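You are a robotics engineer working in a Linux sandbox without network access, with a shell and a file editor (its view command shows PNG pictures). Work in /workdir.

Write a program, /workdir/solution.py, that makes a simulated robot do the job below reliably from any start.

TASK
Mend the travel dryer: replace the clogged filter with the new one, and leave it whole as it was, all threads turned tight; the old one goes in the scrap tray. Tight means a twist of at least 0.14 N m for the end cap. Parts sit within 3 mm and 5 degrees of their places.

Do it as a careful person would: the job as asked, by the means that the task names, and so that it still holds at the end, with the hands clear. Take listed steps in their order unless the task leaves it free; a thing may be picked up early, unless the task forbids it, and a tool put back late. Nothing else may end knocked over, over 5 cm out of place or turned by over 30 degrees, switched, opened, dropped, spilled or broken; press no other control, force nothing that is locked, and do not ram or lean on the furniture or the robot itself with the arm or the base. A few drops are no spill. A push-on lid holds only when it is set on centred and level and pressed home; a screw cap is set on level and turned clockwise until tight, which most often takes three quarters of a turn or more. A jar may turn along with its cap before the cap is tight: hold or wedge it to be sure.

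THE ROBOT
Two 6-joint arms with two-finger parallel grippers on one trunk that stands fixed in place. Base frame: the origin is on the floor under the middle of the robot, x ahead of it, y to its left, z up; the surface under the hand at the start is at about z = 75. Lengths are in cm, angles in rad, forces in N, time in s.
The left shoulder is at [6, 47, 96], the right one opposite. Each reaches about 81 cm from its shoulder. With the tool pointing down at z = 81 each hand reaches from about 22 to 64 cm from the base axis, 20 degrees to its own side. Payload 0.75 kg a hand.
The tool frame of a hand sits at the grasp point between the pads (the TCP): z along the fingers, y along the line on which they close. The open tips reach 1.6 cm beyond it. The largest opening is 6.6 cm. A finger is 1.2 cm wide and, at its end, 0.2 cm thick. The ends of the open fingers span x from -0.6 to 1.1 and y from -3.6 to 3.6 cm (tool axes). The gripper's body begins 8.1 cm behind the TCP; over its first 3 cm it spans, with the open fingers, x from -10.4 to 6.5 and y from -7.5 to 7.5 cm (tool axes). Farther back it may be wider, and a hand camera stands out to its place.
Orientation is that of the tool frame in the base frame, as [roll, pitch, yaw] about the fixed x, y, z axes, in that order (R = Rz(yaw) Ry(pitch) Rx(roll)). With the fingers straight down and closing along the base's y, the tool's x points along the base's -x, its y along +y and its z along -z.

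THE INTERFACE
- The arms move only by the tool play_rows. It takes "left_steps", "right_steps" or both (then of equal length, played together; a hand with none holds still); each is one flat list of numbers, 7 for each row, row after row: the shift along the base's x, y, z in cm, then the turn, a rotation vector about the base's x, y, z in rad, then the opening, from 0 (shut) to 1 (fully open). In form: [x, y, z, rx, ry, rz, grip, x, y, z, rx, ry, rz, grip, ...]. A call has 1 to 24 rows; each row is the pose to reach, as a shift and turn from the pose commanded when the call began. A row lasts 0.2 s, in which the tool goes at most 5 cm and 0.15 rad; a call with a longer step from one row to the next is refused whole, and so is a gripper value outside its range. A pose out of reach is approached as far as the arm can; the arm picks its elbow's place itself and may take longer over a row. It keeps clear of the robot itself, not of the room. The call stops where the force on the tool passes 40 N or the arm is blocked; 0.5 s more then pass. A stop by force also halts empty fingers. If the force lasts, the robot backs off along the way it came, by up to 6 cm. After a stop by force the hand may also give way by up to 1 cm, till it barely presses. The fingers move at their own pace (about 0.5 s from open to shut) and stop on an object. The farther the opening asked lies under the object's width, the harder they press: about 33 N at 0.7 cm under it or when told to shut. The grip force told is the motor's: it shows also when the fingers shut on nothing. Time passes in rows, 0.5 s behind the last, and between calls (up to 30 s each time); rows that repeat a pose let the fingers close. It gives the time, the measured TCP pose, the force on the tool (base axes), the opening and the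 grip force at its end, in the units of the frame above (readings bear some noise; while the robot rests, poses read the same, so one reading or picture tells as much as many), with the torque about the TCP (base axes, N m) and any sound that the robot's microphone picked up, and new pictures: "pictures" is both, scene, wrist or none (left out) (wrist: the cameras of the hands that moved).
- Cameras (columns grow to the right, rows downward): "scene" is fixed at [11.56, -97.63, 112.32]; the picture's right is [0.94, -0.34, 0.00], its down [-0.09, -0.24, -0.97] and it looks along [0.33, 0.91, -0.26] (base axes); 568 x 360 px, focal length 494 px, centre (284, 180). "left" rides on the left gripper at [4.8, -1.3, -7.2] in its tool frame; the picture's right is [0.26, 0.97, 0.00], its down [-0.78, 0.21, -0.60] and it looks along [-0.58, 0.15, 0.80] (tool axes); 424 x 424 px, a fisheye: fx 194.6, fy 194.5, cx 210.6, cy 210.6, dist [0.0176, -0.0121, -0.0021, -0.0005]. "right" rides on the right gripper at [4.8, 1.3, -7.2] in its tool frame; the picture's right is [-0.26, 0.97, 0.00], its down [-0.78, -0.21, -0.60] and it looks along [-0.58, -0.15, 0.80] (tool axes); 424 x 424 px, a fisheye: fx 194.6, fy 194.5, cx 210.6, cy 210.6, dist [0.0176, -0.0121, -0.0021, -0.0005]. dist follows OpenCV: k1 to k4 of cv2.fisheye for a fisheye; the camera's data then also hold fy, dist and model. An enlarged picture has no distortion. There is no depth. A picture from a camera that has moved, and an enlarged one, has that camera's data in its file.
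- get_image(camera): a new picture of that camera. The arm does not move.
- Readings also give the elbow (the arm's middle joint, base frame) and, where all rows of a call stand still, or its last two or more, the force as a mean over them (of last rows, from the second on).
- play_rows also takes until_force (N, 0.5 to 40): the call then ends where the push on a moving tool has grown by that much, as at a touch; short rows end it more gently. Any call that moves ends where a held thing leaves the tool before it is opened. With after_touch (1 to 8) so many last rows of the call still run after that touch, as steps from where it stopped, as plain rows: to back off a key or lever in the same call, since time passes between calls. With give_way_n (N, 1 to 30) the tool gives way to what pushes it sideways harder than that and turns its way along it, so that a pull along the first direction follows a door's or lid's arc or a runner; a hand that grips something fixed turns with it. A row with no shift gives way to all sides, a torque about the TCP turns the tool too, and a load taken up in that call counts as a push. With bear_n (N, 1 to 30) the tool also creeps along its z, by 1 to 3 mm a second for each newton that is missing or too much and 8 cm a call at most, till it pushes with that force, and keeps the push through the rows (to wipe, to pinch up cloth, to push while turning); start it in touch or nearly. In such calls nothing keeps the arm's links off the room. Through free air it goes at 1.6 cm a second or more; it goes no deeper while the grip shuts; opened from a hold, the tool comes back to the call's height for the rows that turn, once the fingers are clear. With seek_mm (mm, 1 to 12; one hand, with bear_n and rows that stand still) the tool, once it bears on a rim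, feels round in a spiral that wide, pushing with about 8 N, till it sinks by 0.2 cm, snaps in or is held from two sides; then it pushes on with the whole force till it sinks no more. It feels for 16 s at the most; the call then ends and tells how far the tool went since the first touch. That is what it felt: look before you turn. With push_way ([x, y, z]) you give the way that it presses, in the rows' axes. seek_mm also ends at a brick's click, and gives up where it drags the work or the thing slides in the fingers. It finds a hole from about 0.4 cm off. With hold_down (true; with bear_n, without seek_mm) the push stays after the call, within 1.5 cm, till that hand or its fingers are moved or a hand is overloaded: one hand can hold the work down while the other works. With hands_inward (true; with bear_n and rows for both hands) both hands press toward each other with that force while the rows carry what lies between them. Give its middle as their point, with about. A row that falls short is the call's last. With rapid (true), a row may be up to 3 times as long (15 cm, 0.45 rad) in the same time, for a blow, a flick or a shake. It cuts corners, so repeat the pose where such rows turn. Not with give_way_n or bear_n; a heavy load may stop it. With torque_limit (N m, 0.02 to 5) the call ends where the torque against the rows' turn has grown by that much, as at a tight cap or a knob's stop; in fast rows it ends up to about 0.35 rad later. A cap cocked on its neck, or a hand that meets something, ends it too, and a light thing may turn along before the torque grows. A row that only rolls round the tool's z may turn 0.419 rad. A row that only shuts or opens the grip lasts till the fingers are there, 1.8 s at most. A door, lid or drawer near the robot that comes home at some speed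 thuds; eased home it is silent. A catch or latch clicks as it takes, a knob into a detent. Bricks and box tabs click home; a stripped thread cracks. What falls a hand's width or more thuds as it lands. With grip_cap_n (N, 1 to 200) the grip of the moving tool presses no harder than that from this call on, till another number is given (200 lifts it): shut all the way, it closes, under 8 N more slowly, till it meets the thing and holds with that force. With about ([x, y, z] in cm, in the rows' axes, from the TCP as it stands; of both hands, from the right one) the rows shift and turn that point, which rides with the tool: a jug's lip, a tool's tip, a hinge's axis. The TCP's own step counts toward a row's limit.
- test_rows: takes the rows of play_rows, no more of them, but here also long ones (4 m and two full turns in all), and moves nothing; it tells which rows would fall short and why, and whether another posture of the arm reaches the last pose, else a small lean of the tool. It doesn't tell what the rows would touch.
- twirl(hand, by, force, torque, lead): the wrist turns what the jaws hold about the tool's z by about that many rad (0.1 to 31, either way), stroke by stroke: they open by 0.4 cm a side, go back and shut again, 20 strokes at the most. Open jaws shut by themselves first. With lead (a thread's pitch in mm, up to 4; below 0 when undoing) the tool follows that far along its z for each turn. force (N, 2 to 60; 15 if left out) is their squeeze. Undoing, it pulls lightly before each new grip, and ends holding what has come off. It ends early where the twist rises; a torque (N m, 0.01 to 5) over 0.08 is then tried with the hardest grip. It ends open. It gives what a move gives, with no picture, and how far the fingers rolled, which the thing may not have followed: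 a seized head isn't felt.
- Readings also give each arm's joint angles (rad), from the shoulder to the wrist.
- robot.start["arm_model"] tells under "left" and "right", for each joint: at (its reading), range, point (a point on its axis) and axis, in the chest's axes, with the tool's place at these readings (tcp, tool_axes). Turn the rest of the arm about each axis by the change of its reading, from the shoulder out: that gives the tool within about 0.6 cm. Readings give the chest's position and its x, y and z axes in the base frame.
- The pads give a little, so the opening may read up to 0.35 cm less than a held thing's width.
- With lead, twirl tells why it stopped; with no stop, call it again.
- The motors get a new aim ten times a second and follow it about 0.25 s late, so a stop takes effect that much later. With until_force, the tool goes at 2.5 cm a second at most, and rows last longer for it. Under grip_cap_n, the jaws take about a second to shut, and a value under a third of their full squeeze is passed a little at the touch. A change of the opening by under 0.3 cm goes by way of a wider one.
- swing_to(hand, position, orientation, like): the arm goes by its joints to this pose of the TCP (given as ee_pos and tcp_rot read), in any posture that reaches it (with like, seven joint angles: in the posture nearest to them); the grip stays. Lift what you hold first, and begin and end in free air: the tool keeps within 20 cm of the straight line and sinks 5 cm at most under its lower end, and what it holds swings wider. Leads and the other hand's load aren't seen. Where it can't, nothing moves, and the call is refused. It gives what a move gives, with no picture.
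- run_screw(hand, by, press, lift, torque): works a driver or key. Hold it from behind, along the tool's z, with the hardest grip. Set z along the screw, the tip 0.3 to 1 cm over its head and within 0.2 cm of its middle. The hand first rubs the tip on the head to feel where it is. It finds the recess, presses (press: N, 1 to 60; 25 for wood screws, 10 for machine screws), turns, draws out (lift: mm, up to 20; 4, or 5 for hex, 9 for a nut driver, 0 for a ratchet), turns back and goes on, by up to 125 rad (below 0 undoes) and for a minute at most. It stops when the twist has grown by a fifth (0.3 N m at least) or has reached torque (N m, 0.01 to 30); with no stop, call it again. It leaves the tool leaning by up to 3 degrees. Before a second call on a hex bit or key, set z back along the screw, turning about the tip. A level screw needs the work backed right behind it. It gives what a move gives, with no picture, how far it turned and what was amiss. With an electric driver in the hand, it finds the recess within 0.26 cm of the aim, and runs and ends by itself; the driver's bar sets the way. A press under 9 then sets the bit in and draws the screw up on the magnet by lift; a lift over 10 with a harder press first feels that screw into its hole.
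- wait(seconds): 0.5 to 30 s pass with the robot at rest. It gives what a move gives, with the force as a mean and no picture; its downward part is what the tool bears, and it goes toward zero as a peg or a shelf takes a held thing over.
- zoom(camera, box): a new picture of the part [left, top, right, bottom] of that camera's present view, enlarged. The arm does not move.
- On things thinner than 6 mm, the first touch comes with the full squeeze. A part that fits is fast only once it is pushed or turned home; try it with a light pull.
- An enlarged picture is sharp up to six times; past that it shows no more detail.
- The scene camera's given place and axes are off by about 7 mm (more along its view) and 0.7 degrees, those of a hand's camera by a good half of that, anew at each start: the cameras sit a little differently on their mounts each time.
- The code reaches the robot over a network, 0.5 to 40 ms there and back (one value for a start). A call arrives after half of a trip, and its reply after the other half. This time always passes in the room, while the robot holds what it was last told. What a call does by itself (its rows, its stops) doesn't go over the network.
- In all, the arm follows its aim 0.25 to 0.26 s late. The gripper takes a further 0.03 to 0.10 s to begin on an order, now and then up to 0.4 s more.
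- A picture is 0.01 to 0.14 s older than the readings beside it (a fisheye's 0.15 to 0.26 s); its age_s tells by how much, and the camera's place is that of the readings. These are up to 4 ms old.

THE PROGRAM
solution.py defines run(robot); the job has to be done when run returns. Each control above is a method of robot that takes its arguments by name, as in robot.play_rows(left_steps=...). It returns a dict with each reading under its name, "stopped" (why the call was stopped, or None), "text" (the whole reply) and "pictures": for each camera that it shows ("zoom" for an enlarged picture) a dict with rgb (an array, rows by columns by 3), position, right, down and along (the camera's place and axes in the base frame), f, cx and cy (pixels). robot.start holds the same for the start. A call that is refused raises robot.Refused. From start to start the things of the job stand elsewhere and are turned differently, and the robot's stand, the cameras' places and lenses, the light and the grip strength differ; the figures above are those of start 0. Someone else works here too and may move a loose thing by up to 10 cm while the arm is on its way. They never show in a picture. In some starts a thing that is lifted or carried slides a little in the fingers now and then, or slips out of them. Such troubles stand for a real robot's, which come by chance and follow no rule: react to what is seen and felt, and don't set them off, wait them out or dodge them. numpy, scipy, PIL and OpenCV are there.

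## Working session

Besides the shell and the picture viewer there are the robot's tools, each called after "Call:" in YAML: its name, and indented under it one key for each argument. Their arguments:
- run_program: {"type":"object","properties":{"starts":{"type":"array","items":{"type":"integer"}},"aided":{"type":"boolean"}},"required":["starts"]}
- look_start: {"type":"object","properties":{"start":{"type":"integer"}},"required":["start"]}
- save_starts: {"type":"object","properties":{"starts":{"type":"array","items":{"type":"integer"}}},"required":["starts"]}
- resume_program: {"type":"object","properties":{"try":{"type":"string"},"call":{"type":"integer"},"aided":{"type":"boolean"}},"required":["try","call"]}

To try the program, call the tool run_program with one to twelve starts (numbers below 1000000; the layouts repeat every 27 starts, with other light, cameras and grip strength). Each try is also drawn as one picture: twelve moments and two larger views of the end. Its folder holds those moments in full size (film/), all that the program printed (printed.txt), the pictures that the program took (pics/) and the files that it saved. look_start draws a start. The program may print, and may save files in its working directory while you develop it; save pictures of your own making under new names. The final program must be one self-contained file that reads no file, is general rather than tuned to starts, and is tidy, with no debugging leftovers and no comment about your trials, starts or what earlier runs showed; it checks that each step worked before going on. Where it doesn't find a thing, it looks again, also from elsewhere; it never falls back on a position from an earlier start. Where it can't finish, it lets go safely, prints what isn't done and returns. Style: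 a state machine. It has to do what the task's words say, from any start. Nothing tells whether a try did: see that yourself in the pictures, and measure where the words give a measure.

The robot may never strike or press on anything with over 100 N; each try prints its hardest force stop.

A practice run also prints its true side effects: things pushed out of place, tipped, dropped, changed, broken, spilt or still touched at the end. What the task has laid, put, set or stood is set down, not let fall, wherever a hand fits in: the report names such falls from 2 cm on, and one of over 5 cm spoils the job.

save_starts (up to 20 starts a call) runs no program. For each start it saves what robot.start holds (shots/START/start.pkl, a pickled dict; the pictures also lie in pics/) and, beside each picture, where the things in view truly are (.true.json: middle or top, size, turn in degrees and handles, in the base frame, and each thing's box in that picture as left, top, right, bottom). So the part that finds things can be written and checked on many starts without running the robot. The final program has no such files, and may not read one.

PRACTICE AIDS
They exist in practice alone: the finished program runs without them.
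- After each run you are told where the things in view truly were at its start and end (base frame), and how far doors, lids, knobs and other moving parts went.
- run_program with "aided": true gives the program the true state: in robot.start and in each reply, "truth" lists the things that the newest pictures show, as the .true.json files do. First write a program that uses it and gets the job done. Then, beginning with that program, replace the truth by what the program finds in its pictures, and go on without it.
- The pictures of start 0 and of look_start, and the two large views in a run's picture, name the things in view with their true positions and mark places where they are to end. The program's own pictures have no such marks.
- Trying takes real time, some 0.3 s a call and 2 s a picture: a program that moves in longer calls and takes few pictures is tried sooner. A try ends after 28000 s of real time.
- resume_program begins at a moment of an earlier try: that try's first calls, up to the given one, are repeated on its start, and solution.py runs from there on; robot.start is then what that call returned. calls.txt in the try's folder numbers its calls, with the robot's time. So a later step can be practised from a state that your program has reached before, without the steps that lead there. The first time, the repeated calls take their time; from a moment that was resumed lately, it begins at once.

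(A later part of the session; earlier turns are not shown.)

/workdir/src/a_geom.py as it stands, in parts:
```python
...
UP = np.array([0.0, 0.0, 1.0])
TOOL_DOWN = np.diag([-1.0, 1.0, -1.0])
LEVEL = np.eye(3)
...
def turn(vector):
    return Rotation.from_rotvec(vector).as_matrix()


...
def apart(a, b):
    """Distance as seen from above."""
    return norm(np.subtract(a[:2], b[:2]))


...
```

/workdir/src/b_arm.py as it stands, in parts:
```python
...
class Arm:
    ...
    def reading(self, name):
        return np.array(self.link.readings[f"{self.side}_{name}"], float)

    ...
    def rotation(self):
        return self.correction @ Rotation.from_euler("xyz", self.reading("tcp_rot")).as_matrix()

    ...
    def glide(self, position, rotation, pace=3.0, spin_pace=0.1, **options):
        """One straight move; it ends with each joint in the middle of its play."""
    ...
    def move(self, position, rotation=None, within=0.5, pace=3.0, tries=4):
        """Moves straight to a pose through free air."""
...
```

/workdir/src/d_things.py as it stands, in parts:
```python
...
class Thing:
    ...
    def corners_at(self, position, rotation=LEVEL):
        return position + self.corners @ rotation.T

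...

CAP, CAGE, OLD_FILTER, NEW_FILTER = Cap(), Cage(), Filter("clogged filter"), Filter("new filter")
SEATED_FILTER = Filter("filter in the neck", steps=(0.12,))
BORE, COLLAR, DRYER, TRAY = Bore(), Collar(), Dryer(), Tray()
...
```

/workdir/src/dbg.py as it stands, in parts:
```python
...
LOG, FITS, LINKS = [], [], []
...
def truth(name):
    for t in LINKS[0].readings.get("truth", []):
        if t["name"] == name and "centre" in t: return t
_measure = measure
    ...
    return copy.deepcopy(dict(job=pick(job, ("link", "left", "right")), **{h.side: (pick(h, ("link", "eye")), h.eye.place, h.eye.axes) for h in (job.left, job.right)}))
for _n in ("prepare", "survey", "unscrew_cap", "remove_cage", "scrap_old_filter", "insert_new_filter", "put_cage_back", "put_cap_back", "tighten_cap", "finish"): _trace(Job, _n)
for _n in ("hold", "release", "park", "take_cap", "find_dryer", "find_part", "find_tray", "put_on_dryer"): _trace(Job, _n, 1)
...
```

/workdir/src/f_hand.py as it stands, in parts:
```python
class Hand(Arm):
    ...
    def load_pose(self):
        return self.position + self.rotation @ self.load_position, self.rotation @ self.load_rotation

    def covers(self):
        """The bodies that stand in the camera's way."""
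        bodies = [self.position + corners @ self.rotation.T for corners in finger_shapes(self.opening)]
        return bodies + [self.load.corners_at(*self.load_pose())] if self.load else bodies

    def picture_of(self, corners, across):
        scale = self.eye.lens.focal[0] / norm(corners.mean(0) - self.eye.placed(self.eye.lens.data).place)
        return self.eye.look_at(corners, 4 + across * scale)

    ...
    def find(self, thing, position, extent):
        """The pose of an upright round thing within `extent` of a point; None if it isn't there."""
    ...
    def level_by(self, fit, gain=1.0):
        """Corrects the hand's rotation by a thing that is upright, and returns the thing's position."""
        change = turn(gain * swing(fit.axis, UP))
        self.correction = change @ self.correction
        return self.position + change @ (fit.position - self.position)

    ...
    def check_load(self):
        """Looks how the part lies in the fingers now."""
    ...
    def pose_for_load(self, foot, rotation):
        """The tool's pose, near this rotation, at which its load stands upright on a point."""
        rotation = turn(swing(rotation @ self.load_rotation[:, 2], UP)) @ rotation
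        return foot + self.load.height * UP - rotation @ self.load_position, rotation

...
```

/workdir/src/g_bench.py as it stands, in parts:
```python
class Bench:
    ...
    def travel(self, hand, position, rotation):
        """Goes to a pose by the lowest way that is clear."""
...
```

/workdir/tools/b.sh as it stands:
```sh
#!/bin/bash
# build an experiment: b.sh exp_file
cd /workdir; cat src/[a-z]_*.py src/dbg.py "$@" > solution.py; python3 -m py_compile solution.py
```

View /tmp/m.png

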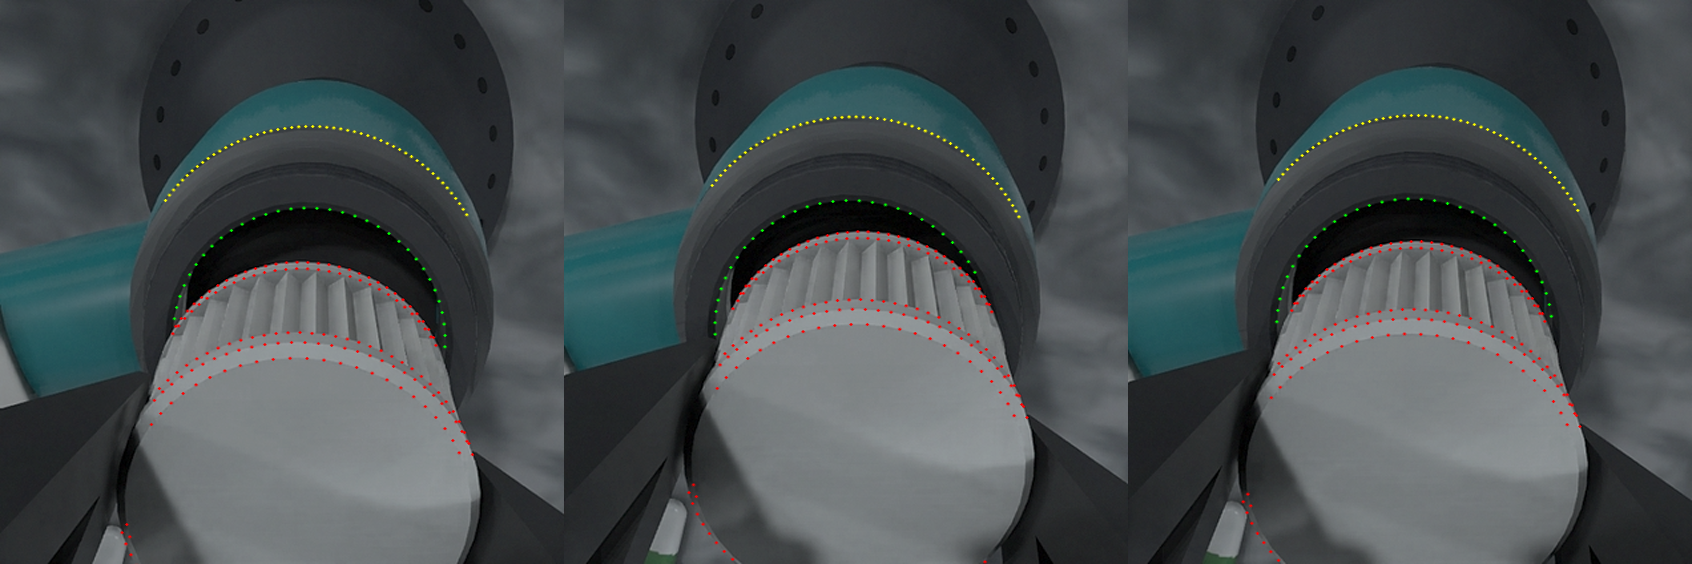

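View /tmp/m2.png

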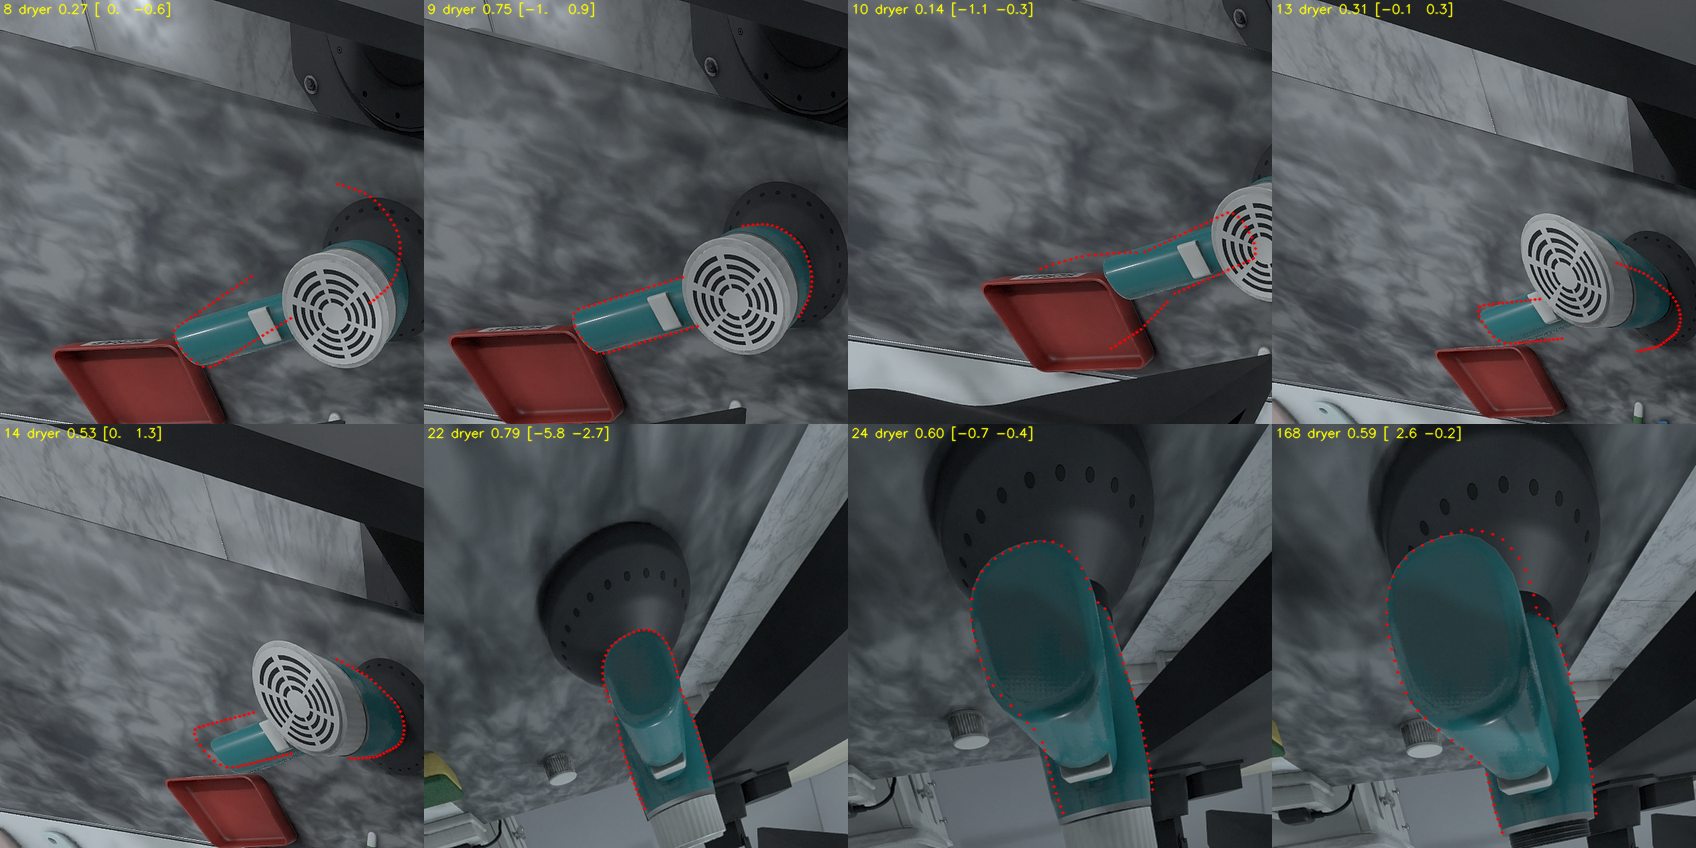

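```bash
cd /workdir; sed -n '190,224p' runs/018_start4/calls.txt | cut -c1-150; wc -l runs/018_start4/calls.txt; python3 - <<'EOF'
import pickle
d=pickle.load(open('/workdir/runs/018_start4/log.pkl','rb'))
for n,c,kw,r in d['log'][156:166]: print(n,c,r['time'])
EOF
```

```text
190 314.3 s zoom
191 316.9 s play_rows
192 318.4 s play_rows
193 318.4 s zoom
194 320.1 s play_rows
195 321.6 s play_rows
196 321.6 s zoom
197 323.2 s play_rows
198 324.8 s play_rows
199 324.8 s zoom
200 332.7 s play_rows
201 334.0 s play_rows
202 336.1 s play_rows
203 337.7 s play_rows
204 337.7 s zoom
205 341.4 s play_rows
206 341.4 s get_image
207 341.6 s zoom
208 345.2 s play_rows
209 345.2 s zoom
210 347.3 s play_rows
211 348.8 s play_rows
212 348.9 s zoom
213 350.6 s play_rows
214 352.1 s play_rows
215 352.1 s zoom
216 354.6 s play_rows
217 354.6 s zoom
218 356.5 s play_rows
219 358.4 s play_rows
220 361.1 s play_rows
221 364.3 s play_rows
222 364.3 s zoom
223 364.5 s zoom
224 367.2 s play_rows
257 runs/018_start4/calls.txt
157 play_rows 265.2
158 play_rows 267.4
159 play_rows 269.2
160 play_rows 270.3
161 zoom 270.3
162 play_rows 275.2
163 play_rows 276.8
164 swing_to 279.6
165 play_rows 281.1
166 zoom 281.1
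```

```bash
cd /workdir; cat > /tmp/e19.py <<'EOF'
RESUME = ("018_start4", "insert_new_filter")
def joint(job, sunk=False):
    hand = job.left; part = hand.load; pos, rot = hand.load_pose()
    picture = hand.picture_of(np.vstack([part.corners_at(pos, rot), COLLAR.corners_at(job.neck)[:24]]), 0.2)
    fit = _measure(picture, SEATED_FILTER if sunk else part, pos, rot, 0.4, (1, 1, 1, 0.15, 0.15, 1e-4), hand.covers()[:2])
    if fit.share > 0.5:
        hand.load_position = (fit.position - hand.position) @ hand.rotation; hand.load_rotation = hand.rotation.T @ fit.rotation
    c = _measure(picture, COLLAR, job.neck, LEVEL, 0.5, (1, 1, 0.05, 1e-4, 1e-4, 1e-4), hand.covers(), 0)
    if c.share > 0.5: job.neck = c.position
    pos, rot = hand.load_pose(); off = pos - part.height * rot[:, 2] - job.neck; t = truth("new filter")
    print(f"  #{len(LOG)} off {off} tilt {np.degrees(rot[:2, 2]).round(1)} inhand {hand.load_position} {np.degrees(hand.load_rotation[:2, 2]).round(1)} sh {fit.share:.2f} {c.share:.2f} neck {job.neck} F {hand.reading('force')} true {t and (t['centre'], t['tilt'])}")
    return off
def experiment(job, state):
    hand = job.left; job.holding = True; job.neck = np.array([31.5, 9.3, 91.7]); hand.grip = 0; job.right.grip = 0
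    hand.correction = turn(np.radians([0.3, -0.6, 0])); hand.load = NEW_FILTER; del job.on_table[NEW_FILTER]
    hand.load_position, hand.load_rotation = np.array([0, 0, 0.4]), hand.rotation.T
    hand.check_load()
    job.travel(hand, *hand.pose_for_load(job.neck + [4.5, 0, 4.0], TOOL_DOWN))
    fit = hand.find(BORE, job.neck, 3.5); job.neck = hand.level_by(fit)
    hand.move(*hand.pose_for_load(job.neck + 1.5 * UP, TOOL_DOWN), within=0.15, pace=1.0, tries=2); joint(job)
    for want in ((0, 0), (0.12, 0), (-0.12, 0), (0, 0.12), (0, -0.12), (0, 0.22), (-0.22, 0), (0.22, 0)):
        print("WANT", want)
        for _ in range(3):
            hand.glide(*hand.pose_for_load(job.neck + [*want, 0.4], TOOL_DOWN), pace=0.5)
            off = joint(job)
            if apart(off, want) < 0.08: break
        hand.glide(*hand.pose_for_load(job.neck + [*want, -0.8], TOOL_DOWN), pace=0.15)
        off = joint(job, True)
        hand.glide(hand.position + (0.7 - off[2]) * UP, hand.rotation, pace=0.4)
        joint(job)
EOF
tools/b.sh /tmp/e19.py
```

```text
(no output)
```

Call:
resume_program:
  try: "018_start4"
  call: 186
  aided: true

```text
start 4: the program ran to its end; ended at 403 s after 73 calls; force stops 0; side effects: hd body is still touched; hd filter is still touched; picture: runs/019_start4/film.png
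truly, at the start (base frame, cm): cordless travel dryer middle [33.2, 4.5, 83.4], turned -66.0 degrees; new filter middle [37.3, 31.8, 76.5], turned 52.0 degrees; end cap middle [31.6, 8.1, 92.5], turned -66.0 degrees; scrap tray top [47.2, -17.0, 75.4], turned -77.0 degrees; scrap tray middle [47.2, -17.0, 76.4], turned -77.0 degrees; sponge middle [55.0, 25.0, 76.6]; brush-cleaning rake middle [55.1, 8.0, 75.7], turned 10.0 degrees; old toothbrush middle [56.0, 1.5, 75.8], turned -10.0 degrees; lilac hairbrush middle [60.6, 16.0, 76.4], turned 3.0 degrees
truly, at the end (base frame, cm): cordless travel dryer middle [32.4, 6.0, 83.4], turned -66.0 degrees; new filter middle [31.0, 9.6, 93.3], turned 54.0 degrees; mesh cage middle [27.7, 31.9, 75.9], turned -80.0 degrees; end cap middle [31.9, 23.4, 76.7], turned 79.0 degrees; scrap tray top [47.2, -17.0, 75.4], turned -77.0 degrees; old toothbrush middle [56.0, 1.5, 75.8], turned -10.0 degrees; scrap tray middle [47.2, -17.0, 76.4], turned -77.0 degrees; brush-cleaning rake middle [55.1, 8.0, 75.7], turned 10.0 degrees; centre table drawer middle [40.6, -15.5, 61.8], slid to 0.0 (shut 0.0, open 34.4); lilac hairbrush middle [60.6, 16.0, 76.4], turned 3.0 degrees; sponge middle [55.0, 25.0, 76.6]; top left table drawer middle [40.6, 28.6, 61.9], slid to 0.0 (shut 0.0, open 34.4); dryer leaflet middle [71.5, -23.5, 88.3], turned -90.0 degrees; plastic cup middle [70.5, 25.0, 80.0], turned -90.0 degrees
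truly, parts that move: centre table drawer slides from 0 (shut) to 344 (open) mm: 0 at the start, 0 to 0 on the way, 0 at the end; top left table drawer slides from 0 (shut) to 344 (open) mm: 0 at the start, 0 to 0 on the way, 0 at the end
d [0.09 0.   0.32] [2.  0.4] sh 0.81 1.00 neck [31.01  9.76 91.48] F [-1.2  2.6  1. ] true ([30.8, 9.6, 92.5], 4)
  #47 off [-0.01 -0.14  0.38] tilt [-0.2  1.3] inhand [0.09 0.   0.32] [2.1 0.3] sh 0.81 1.00 neck [31.03  9.79 91.48] F [ 1.8 -3.8 -0.1] true ([30.8, 9.5, 93.5], 4)
WANT (0, 0.22)
  #49 off [0.03 0.29 0.61] tilt [-0.3 -0.1] inhand [0.09 0.   0.32] [2.1 0.3] sh 0.87 1.00 neck [31.04  9.87 91.46] F [-2.9  3.8 -1.2] true ([30.9, 10.0, 93.7], 3)
  #51 off [-0.01 -0.03 -0.6 ] tilt [0.1 0.4] inhand [0.09 0.   0.33] [1.9 0.3] sh 0.80 1.00 neck [30.99  9.82 91.45] F [-0.1 -1.2  0.2] true ([30.8, 9.7, 92.5], 3)
  #53 off [-0.06 -0.    0.25] tilt [ 0.4 -0.1] inhand [0.09 0.   0.32] [2.1 0.3] sh 0.80 1.00 neck [31.    9.85 91.46] F [ 3.1 -4.4 -0.7] true ([30.8, 9.7, 93.4], 3)
WANT (-0.22, 0)
  #55 off [-0.02  0.04  0.48] tilt [-0.2  0.2] inhand [0.09 0.   0.32] [2.1 0.3] sh 0.83 1.00 neck [31.03  9.85 91.46] F [ 4.7 -6.4  0.6] true ([30.8, 9.7, 93.6], 3)
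  #57 off [-0.29  0.13  0.26] tilt [-0.1 -0.3] inhand [0.09 0.   0.32] [2.1 0.3] sh 0.82 0.98 neck [31.02  9.87 91.47] F [ 1.1 -0.7 -1.6] true ([30.5, 9.9, 93.4], 3)
  #59 off [-0.3   0.08  0.34] tilt [-0.1 -0.2] inhand [0.09 0.   0.32] [2.1 0.3] sh 0.82 0.98 neck [31.03  9.9  91.46] F [-1.7  0.3 -2.5] true ([30.5, 9.8, 93.5], 3)
  #61 off [-0.07 -0.07 -0.4 ] tilt [-0.2  0.6] inhand [0.09 0.   0.33] [2.  0.3] sh 0.80 1.00 neck [30.99  9.87 91.47] F [-3.4  3.5 -0.4] true ([30.7, 9.6, 92.7], 3)
  #63 off [-0.07 -0.12  0.39] tilt [0.  0.2] inhand [0.09 0.   0.32] [2.1 0.3] sh 0.80 1.00 neck [31.02  9.9  91.47] F [ 2.1 -3.  -1.3] true ([30.8, 9.6, 93.5], 3)
WANT (0.22, 0)
  #65 off [0.06 0.02 0.44] tilt [0.  0.1] inhand [0.09 0.   0.31] [2.1 0.3] sh 0.81 1.00 neck [31.02  9.86 91.47] F [-1.8  3.4 -1.9] true ([30.9, 9.7, 93.6], 3)
  #67 off [0.3  0.01 0.61] tilt [-0.2  0.1] inhand [0.09 0.   0.32] [2.1 0.3] sh 0.81 1.00 neck [31.    9.86 91.47] F [-0.2  1.1 -1.7] true ([31.1, 9.7, 93.7], 3)
  #69 off [ 0.23 -0.04  0.48] tilt [0.1 0.3] inhand [0.09 0.   0.32] [2.1 0.3] sh 0.81 1.00 neck [31.01  9.85 91.46] F [-0.3 -0.4  0.3] true ([31.1, 9.7, 93.6], 3)
  #71 off [ 0.28 -0.14 -0.13] tilt [-10.7  -0.3] inhand [ 0.33 -0.01  0.25] [12.8 -0.4] sh 0.75 1.00 neck [31.02  9.83 91.46] F [-2.2  0.5  7.5] true ([30.8, 9.5, 93.0], 10)
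  #73 off [ 0.44 -0.11  0.33] tilt [-14.   -0.3] inhand [ 0.5  -0.04  0.17] [15.9 -0.4] sh 0.55 1.00 neck [31.03  9.82 91.46] F [ 0.5 -1.3  1.8] true ([31.0, 9.6, 93.3], 11)
cpu 20 calls 73
```

```bash
cd /workdir; cat $(ls -d runs/* | tail -1)/printed.txt
```

```text
  #1 see new filter: [37.41 31.9  80.61] d=[-0.07 -0.01  0.05] tilt=[ 0.1 -0.5] share=0.75 true [37.3, 31.9, 79.3] yaw 51.0 tilt 0
    load True [ 0.07 -0.02  0.35] [ 2.1 -0.8] 4.04
  #4 see empty neck: [30.86  9.14 91.89] d=[-0.02 -0.03  0.19] tilt=[1.2 2.5] share=1.00 true [32.4, 6.0, 83.4] yaw -66.0 tilt 0
    lean left [ 2.8 -1.8 -0. ] [31.    9.45 91.79]
  #7 off [ 0.08 -0.39  1.53] tilt [-0.1  0.2] inhand [ 0.07 -0.01  0.36] [ 2.  -0.7] sh 0.82 0.96 neck [30.94  9.87 91.73] F [ 5.2 -6.9  1. ] true ([30.9, 9.3, 94.9], 3)
WANT (0, 0)
  #9 off [-0.    0.08  0.52] tilt [-0.   0.1] inhand [ 0.07 -0.01  0.36] [ 2.  -0.8] sh 0.81 0.93 neck [30.97  9.82 91.68] F [ 3.7 -5.2  1. ] true ([30.8, 9.8, 93.9], 3)
  #11 off [-0.23  0.18  0.63] tilt [ 0.3 -0.4] inhand [ 0.07 -0.02  0.36] [ 2.  -0.7] sh 0.85 0.98 neck [30.98  9.88 91.62] F [-4.4  5.1 -2.5] true ([30.6, 9.9, 93.9], 3)
  #13 off [ 0.07 -0.08  0.55] tilt [-0.3  0.3] inhand [ 0.07 -0.01  0.36] [ 2.  -0.8] sh 0.80 1.00 neck [30.99  9.82 91.58] F [-1.7  1.4  0.7] true ([30.9, 9.6, 93.8], 3)
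  #15 off [-0.07 -0.01 -0.69] tilt [ 0.3 -0.1] inhand [ 0.07 -0.01  0.36] [ 1.8 -1. ] sh 0.82 1.00 neck [30.97  9.79 91.56] F [-3.4  3.2 -1. ] true ([30.7, 9.6, 92.5], 3)
  #17 off [-0.04 -0.05  0.18] tilt [ 0.3 -0.3] inhand [ 0.07 -0.02  0.36] [ 2.  -0.8] sh 0.80 1.00 neck [30.96  9.82 91.51] F [ 2.1 -3.6 -1.6] true ([30.8, 9.6, 93.4], 3)
WANT (0.12, 0)
  #19 off [ 0.13 -0.01  0.52] tilt [-0.   0.2] inhand [ 0.07 -0.01  0.36] [ 2.  -0.8] sh 0.81 1.00 neck [30.98  9.82 91.49] F [ 2.8 -4.7 -0.3] true ([30.9, 9.7, 93.7], 3)
  #21 off [ 0.   -0.02 -0.35] tilt [-0.1  0.6] inhand [ 0.07 -0.02  0.36] [ 2.  -0.5] sh 0.80 1.00 neck [30.97  9.78 91.5 ] F [-3.7  2.8 -2. ] true ([30.8, 9.7, 92.8], 3)
  #23 off [-0.    0.02  0.28] tilt [ 0.1 -0. ] inhand [ 0.07 -0.02  0.36] [ 2.  -0.7] sh 0.82 1.00 neck [30.99  9.83 91.48] F [ 0.6 -2.6 -2. ] true ([30.8, 9.7, 93.4], 3)
WANT (-0.12, 0)
  #25 off [0.03 0.07 0.33] tilt [-0.  -0.1] inhand [ 0.07 -0.02  0.36] [ 2.  -0.7] sh 0.80 1.00 neck [30.98  9.83 91.47] F [ 1.3 -2.1 -1.1] true ([30.8, 9.8, 93.5], 3)
  #27 off [-0.07 -0.02  0.44] tilt [-0.1 -0. ] inhand [ 0.07 -0.01  0.36] [ 2.  -0.7] sh 0.80 1.00 neck [30.99  9.86 91.48] F [ 1.9 -3.2  0.2] true ([30.7, 9.7, 93.6], 3)
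  #29 off [-0.07 -0.04 -0.35] tilt [-0.4  0.7] inhand [ 0.07 -0.02  0.36] [ 2.  -0.5] sh 0.83 0.98 neck [30.97  9.81 91.48] F [-0.8  0.4 -1.4] true ([30.7, 9.7, 92.8], 3)
  #31 off [-0.06 -0.13  0.35] tilt [-0.1  0.3] inhand [ 0.06 -0.01  0.37] [ 2.  -0.7] sh 0.81 1.00 neck [30.97  9.85 91.48] F [ 2.4 -3.  -1.5] true ([30.7, 9.6, 93.5], 3)
WANT (0, 0.12)
  #33 off [-0.09  0.09  0.36] tilt [-0.  0.] inhand [ 0.07 -0.01  0.36] [ 2.  -0.7] sh 0.83 1.00 neck [31.01  9.86 91.46] F [ 6.1 -8.1  0.1] true ([30.7, 9.8, 93.5], 3)
  #35 off [-0.1   0.27  0.37] tilt [ 0.1 -0.3] inhand [ 0.07 -0.02  0.36] [ 2.  -0.7] sh 0.83 1.00 neck [31.02  9.85 91.47] F [-0.4  0.7 -1.8] true ([30.7, 10.0, 93.5], 3)
  #37 off [0.03 0.21 0.45] tilt [-0.   0.1] inhand [ 0.07 -0.01  0.35] [ 2.  -0.7] sh 0.81 1.00 neck [31.03  9.85 91.46] F [ 1.  -0.7 -0.9] true ([30.9, 9.9, 93.6], 3)
  #39 off [-0.02 -0.   -0.45] tilt [-0.2  0.3] inhand [ 0.07 -0.02  0.35] [ 1.8 -0.8] sh 0.84 1.00 neck [30.97  9.83 91.46] F [-3.6  3.8 -2.1] true ([30.8, 9.7, 92.7], 3)
  #41 off [-0.04 -0.02  0.25] tilt [-0.   0.1] inhand [ 0.07 -0.01  0.36] [ 2.  -0.7] sh 0.82 1.00 neck [30.98  9.85 91.48] F [ 1.6 -2.3 -1.7] true ([30.8, 9.7, 93.4], 3)
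WANT (0, -0.12)
  #43 off [-0.01 -0.04  0.66] tilt [ 0.1 -0.3] inhand [ 0.07 -0.01  0.35] [ 2.  -0.7] sh 0.83 1.00 neck [30.99  9.92 91.47] F [-4.2  5.3 -2. ] true ([30.8, 9.7, 93.8], 3)
  #45 off [ 0.03 -0.09 -0.61] tilt [-0.1  1.6] inhand [0.09 0.   0.32] [2.  0.4] sh 0.81 1.00 neck [31.01  9.76 91.48] F [-1.2  2.6  1. ] true ([30.8, 9.6, 92.5], 4)
  #47 off [-0.01 -0.14  0.38] tilt [-0.2  1.3] inhand [0.09 0.   0.32] [2.1 0.3] sh 0.81 1.00 neck [31.03  9.79 91.48] F [ 1.8 -3.8 -0.1] true ([30.8, 9.5, 93.5], 4)
WANT (0, 0.22)
  #49 off [0.03 0.29 0.61] tilt [-0.3 -0.1] inhand [0.09 0.   0.32] [2.1 0.3] sh 0.87 1.00 neck [31.04  9.87 91.46] F [-2.9  3.8 -1.2] true ([30.9, 10.0, 93.7], 3)
  #51 off [-0.01 -0.03 -0.6 ] tilt [0.1 0.4] inhand [0.09 0.   0.33] [1.9 0.3] sh 0.80 1.00 neck [30.99  9.82 91.45] F [-0.1 -1.2  0.2] true ([30.8, 9.7, 92.5], 3)
  #53 off [-0.06 -0.    0.25] tilt [ 0.4 -0.1] inhand [0.09 0.   0.32] [2.1 0.3] sh 0.80 1.00 neck [31.    9.85 91.46] F [ 3.1 -4.4 -0.7] true ([30.8, 9.7, 93.4], 3)
WANT (-0.22, 0)
  #55 off [-0.02  0.04  0.48] tilt [-0.2  0.2] inhand [0.09 0.   0.32] [2.1 0.3] sh 0.83 1.00 neck [31.03  9.85 91.46] F [ 4.7 -6.4  0.6] true ([30.8, 9.7, 93.6], 3)
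  #57 off [-0.29  0.13  0.26] tilt [-0.1 -0.3] inhand [0.09 0.   0.32] [2.1 0.3] sh 0.82 0.98 neck [31.02  9.87 91.47] F [ 1.1 -0.7 -1.6] true ([30.5, 9.9, 93.4], 3)
  #59 off [-0.3   0.08  0.34] tilt [-0.1 -0.2] inhand [0.09 0.   0.32] [2.1 0.3] sh 0.82 0.98 neck [31.03  9.9  91.46] F [-1.7  0.3 -2.5] true ([30.5, 9.8, 93.5], 3)
  #61 off [-0.07 -0.07 -0.4 ] tilt [-0.2  0.6] inhand [0.09 0.   0.33] [2.  0.3] sh 0.80 1.00 neck [30.99  9.87 91.47] F [-3.4  3.5 -0.4] true ([30.7, 9.6, 92.7], 3)
  #63 off [-0.07 -0.12  0.39] tilt [0.  0.2] inhand [0.09 0.   0.32] [2.1 0.3] sh 0.80 1.00 neck [31.02  9.9  91.47] F [ 2.1 -3.  -1.3] true ([30.8, 9.6, 93.5], 3)
WANT (0.22, 0)
  #65 off [0.06 0.02 0.44] tilt [0.  0.1] inhand [0.09 0.   0.31] [2.1 0.3] sh 0.81 1.00 neck [31.02  9.86 91.47] F [-1.8  3.4 -1.9] true ([30.9, 9.7, 93.6], 3)
  #67 off [0.3  0.01 0.61] tilt [-0.2  0.1] inhand [0.09 0.   0.32] [2.1 0.3] sh 0.81 1.00 neck [31.    9.86 91.47] F [-0.2  1.1 -1.7] true ([31.1, 9.7, 93.7], 3)
  #69 off [ 0.23 -0.04  0.48] tilt [0.1 0.3] inhand [0.09 0.   0.32] [2.1 0.3] sh 0.81 1.00 neck [31.01  9.85 91.46] F [-0.3 -0.4  0.3] true ([31.1, 9.7, 93.6], 3)
  #71 off [ 0.28 -0.14 -0.13] tilt [-10.7  -0.3] inhand [ 0.33 -0.01  0.25] [12.8 -0.4] sh 0.75 1.00 neck [31.02  9.83 91.46] F [-2.2  0.5  7.5] true ([30.8, 9.5, 93.0], 10)
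  #73 off [ 0.44 -0.11  0.33] tilt [-14.   -0.3] inhand [ 0.5  -0.04  0.17] [15.9 -0.4] sh 0.55 1.00 neck [31.03  9.82 91.46] F [ 0.5 -1.3  1.8] true ([31.0, 9.6, 93.3], 11)
cpu 20 calls 73
```

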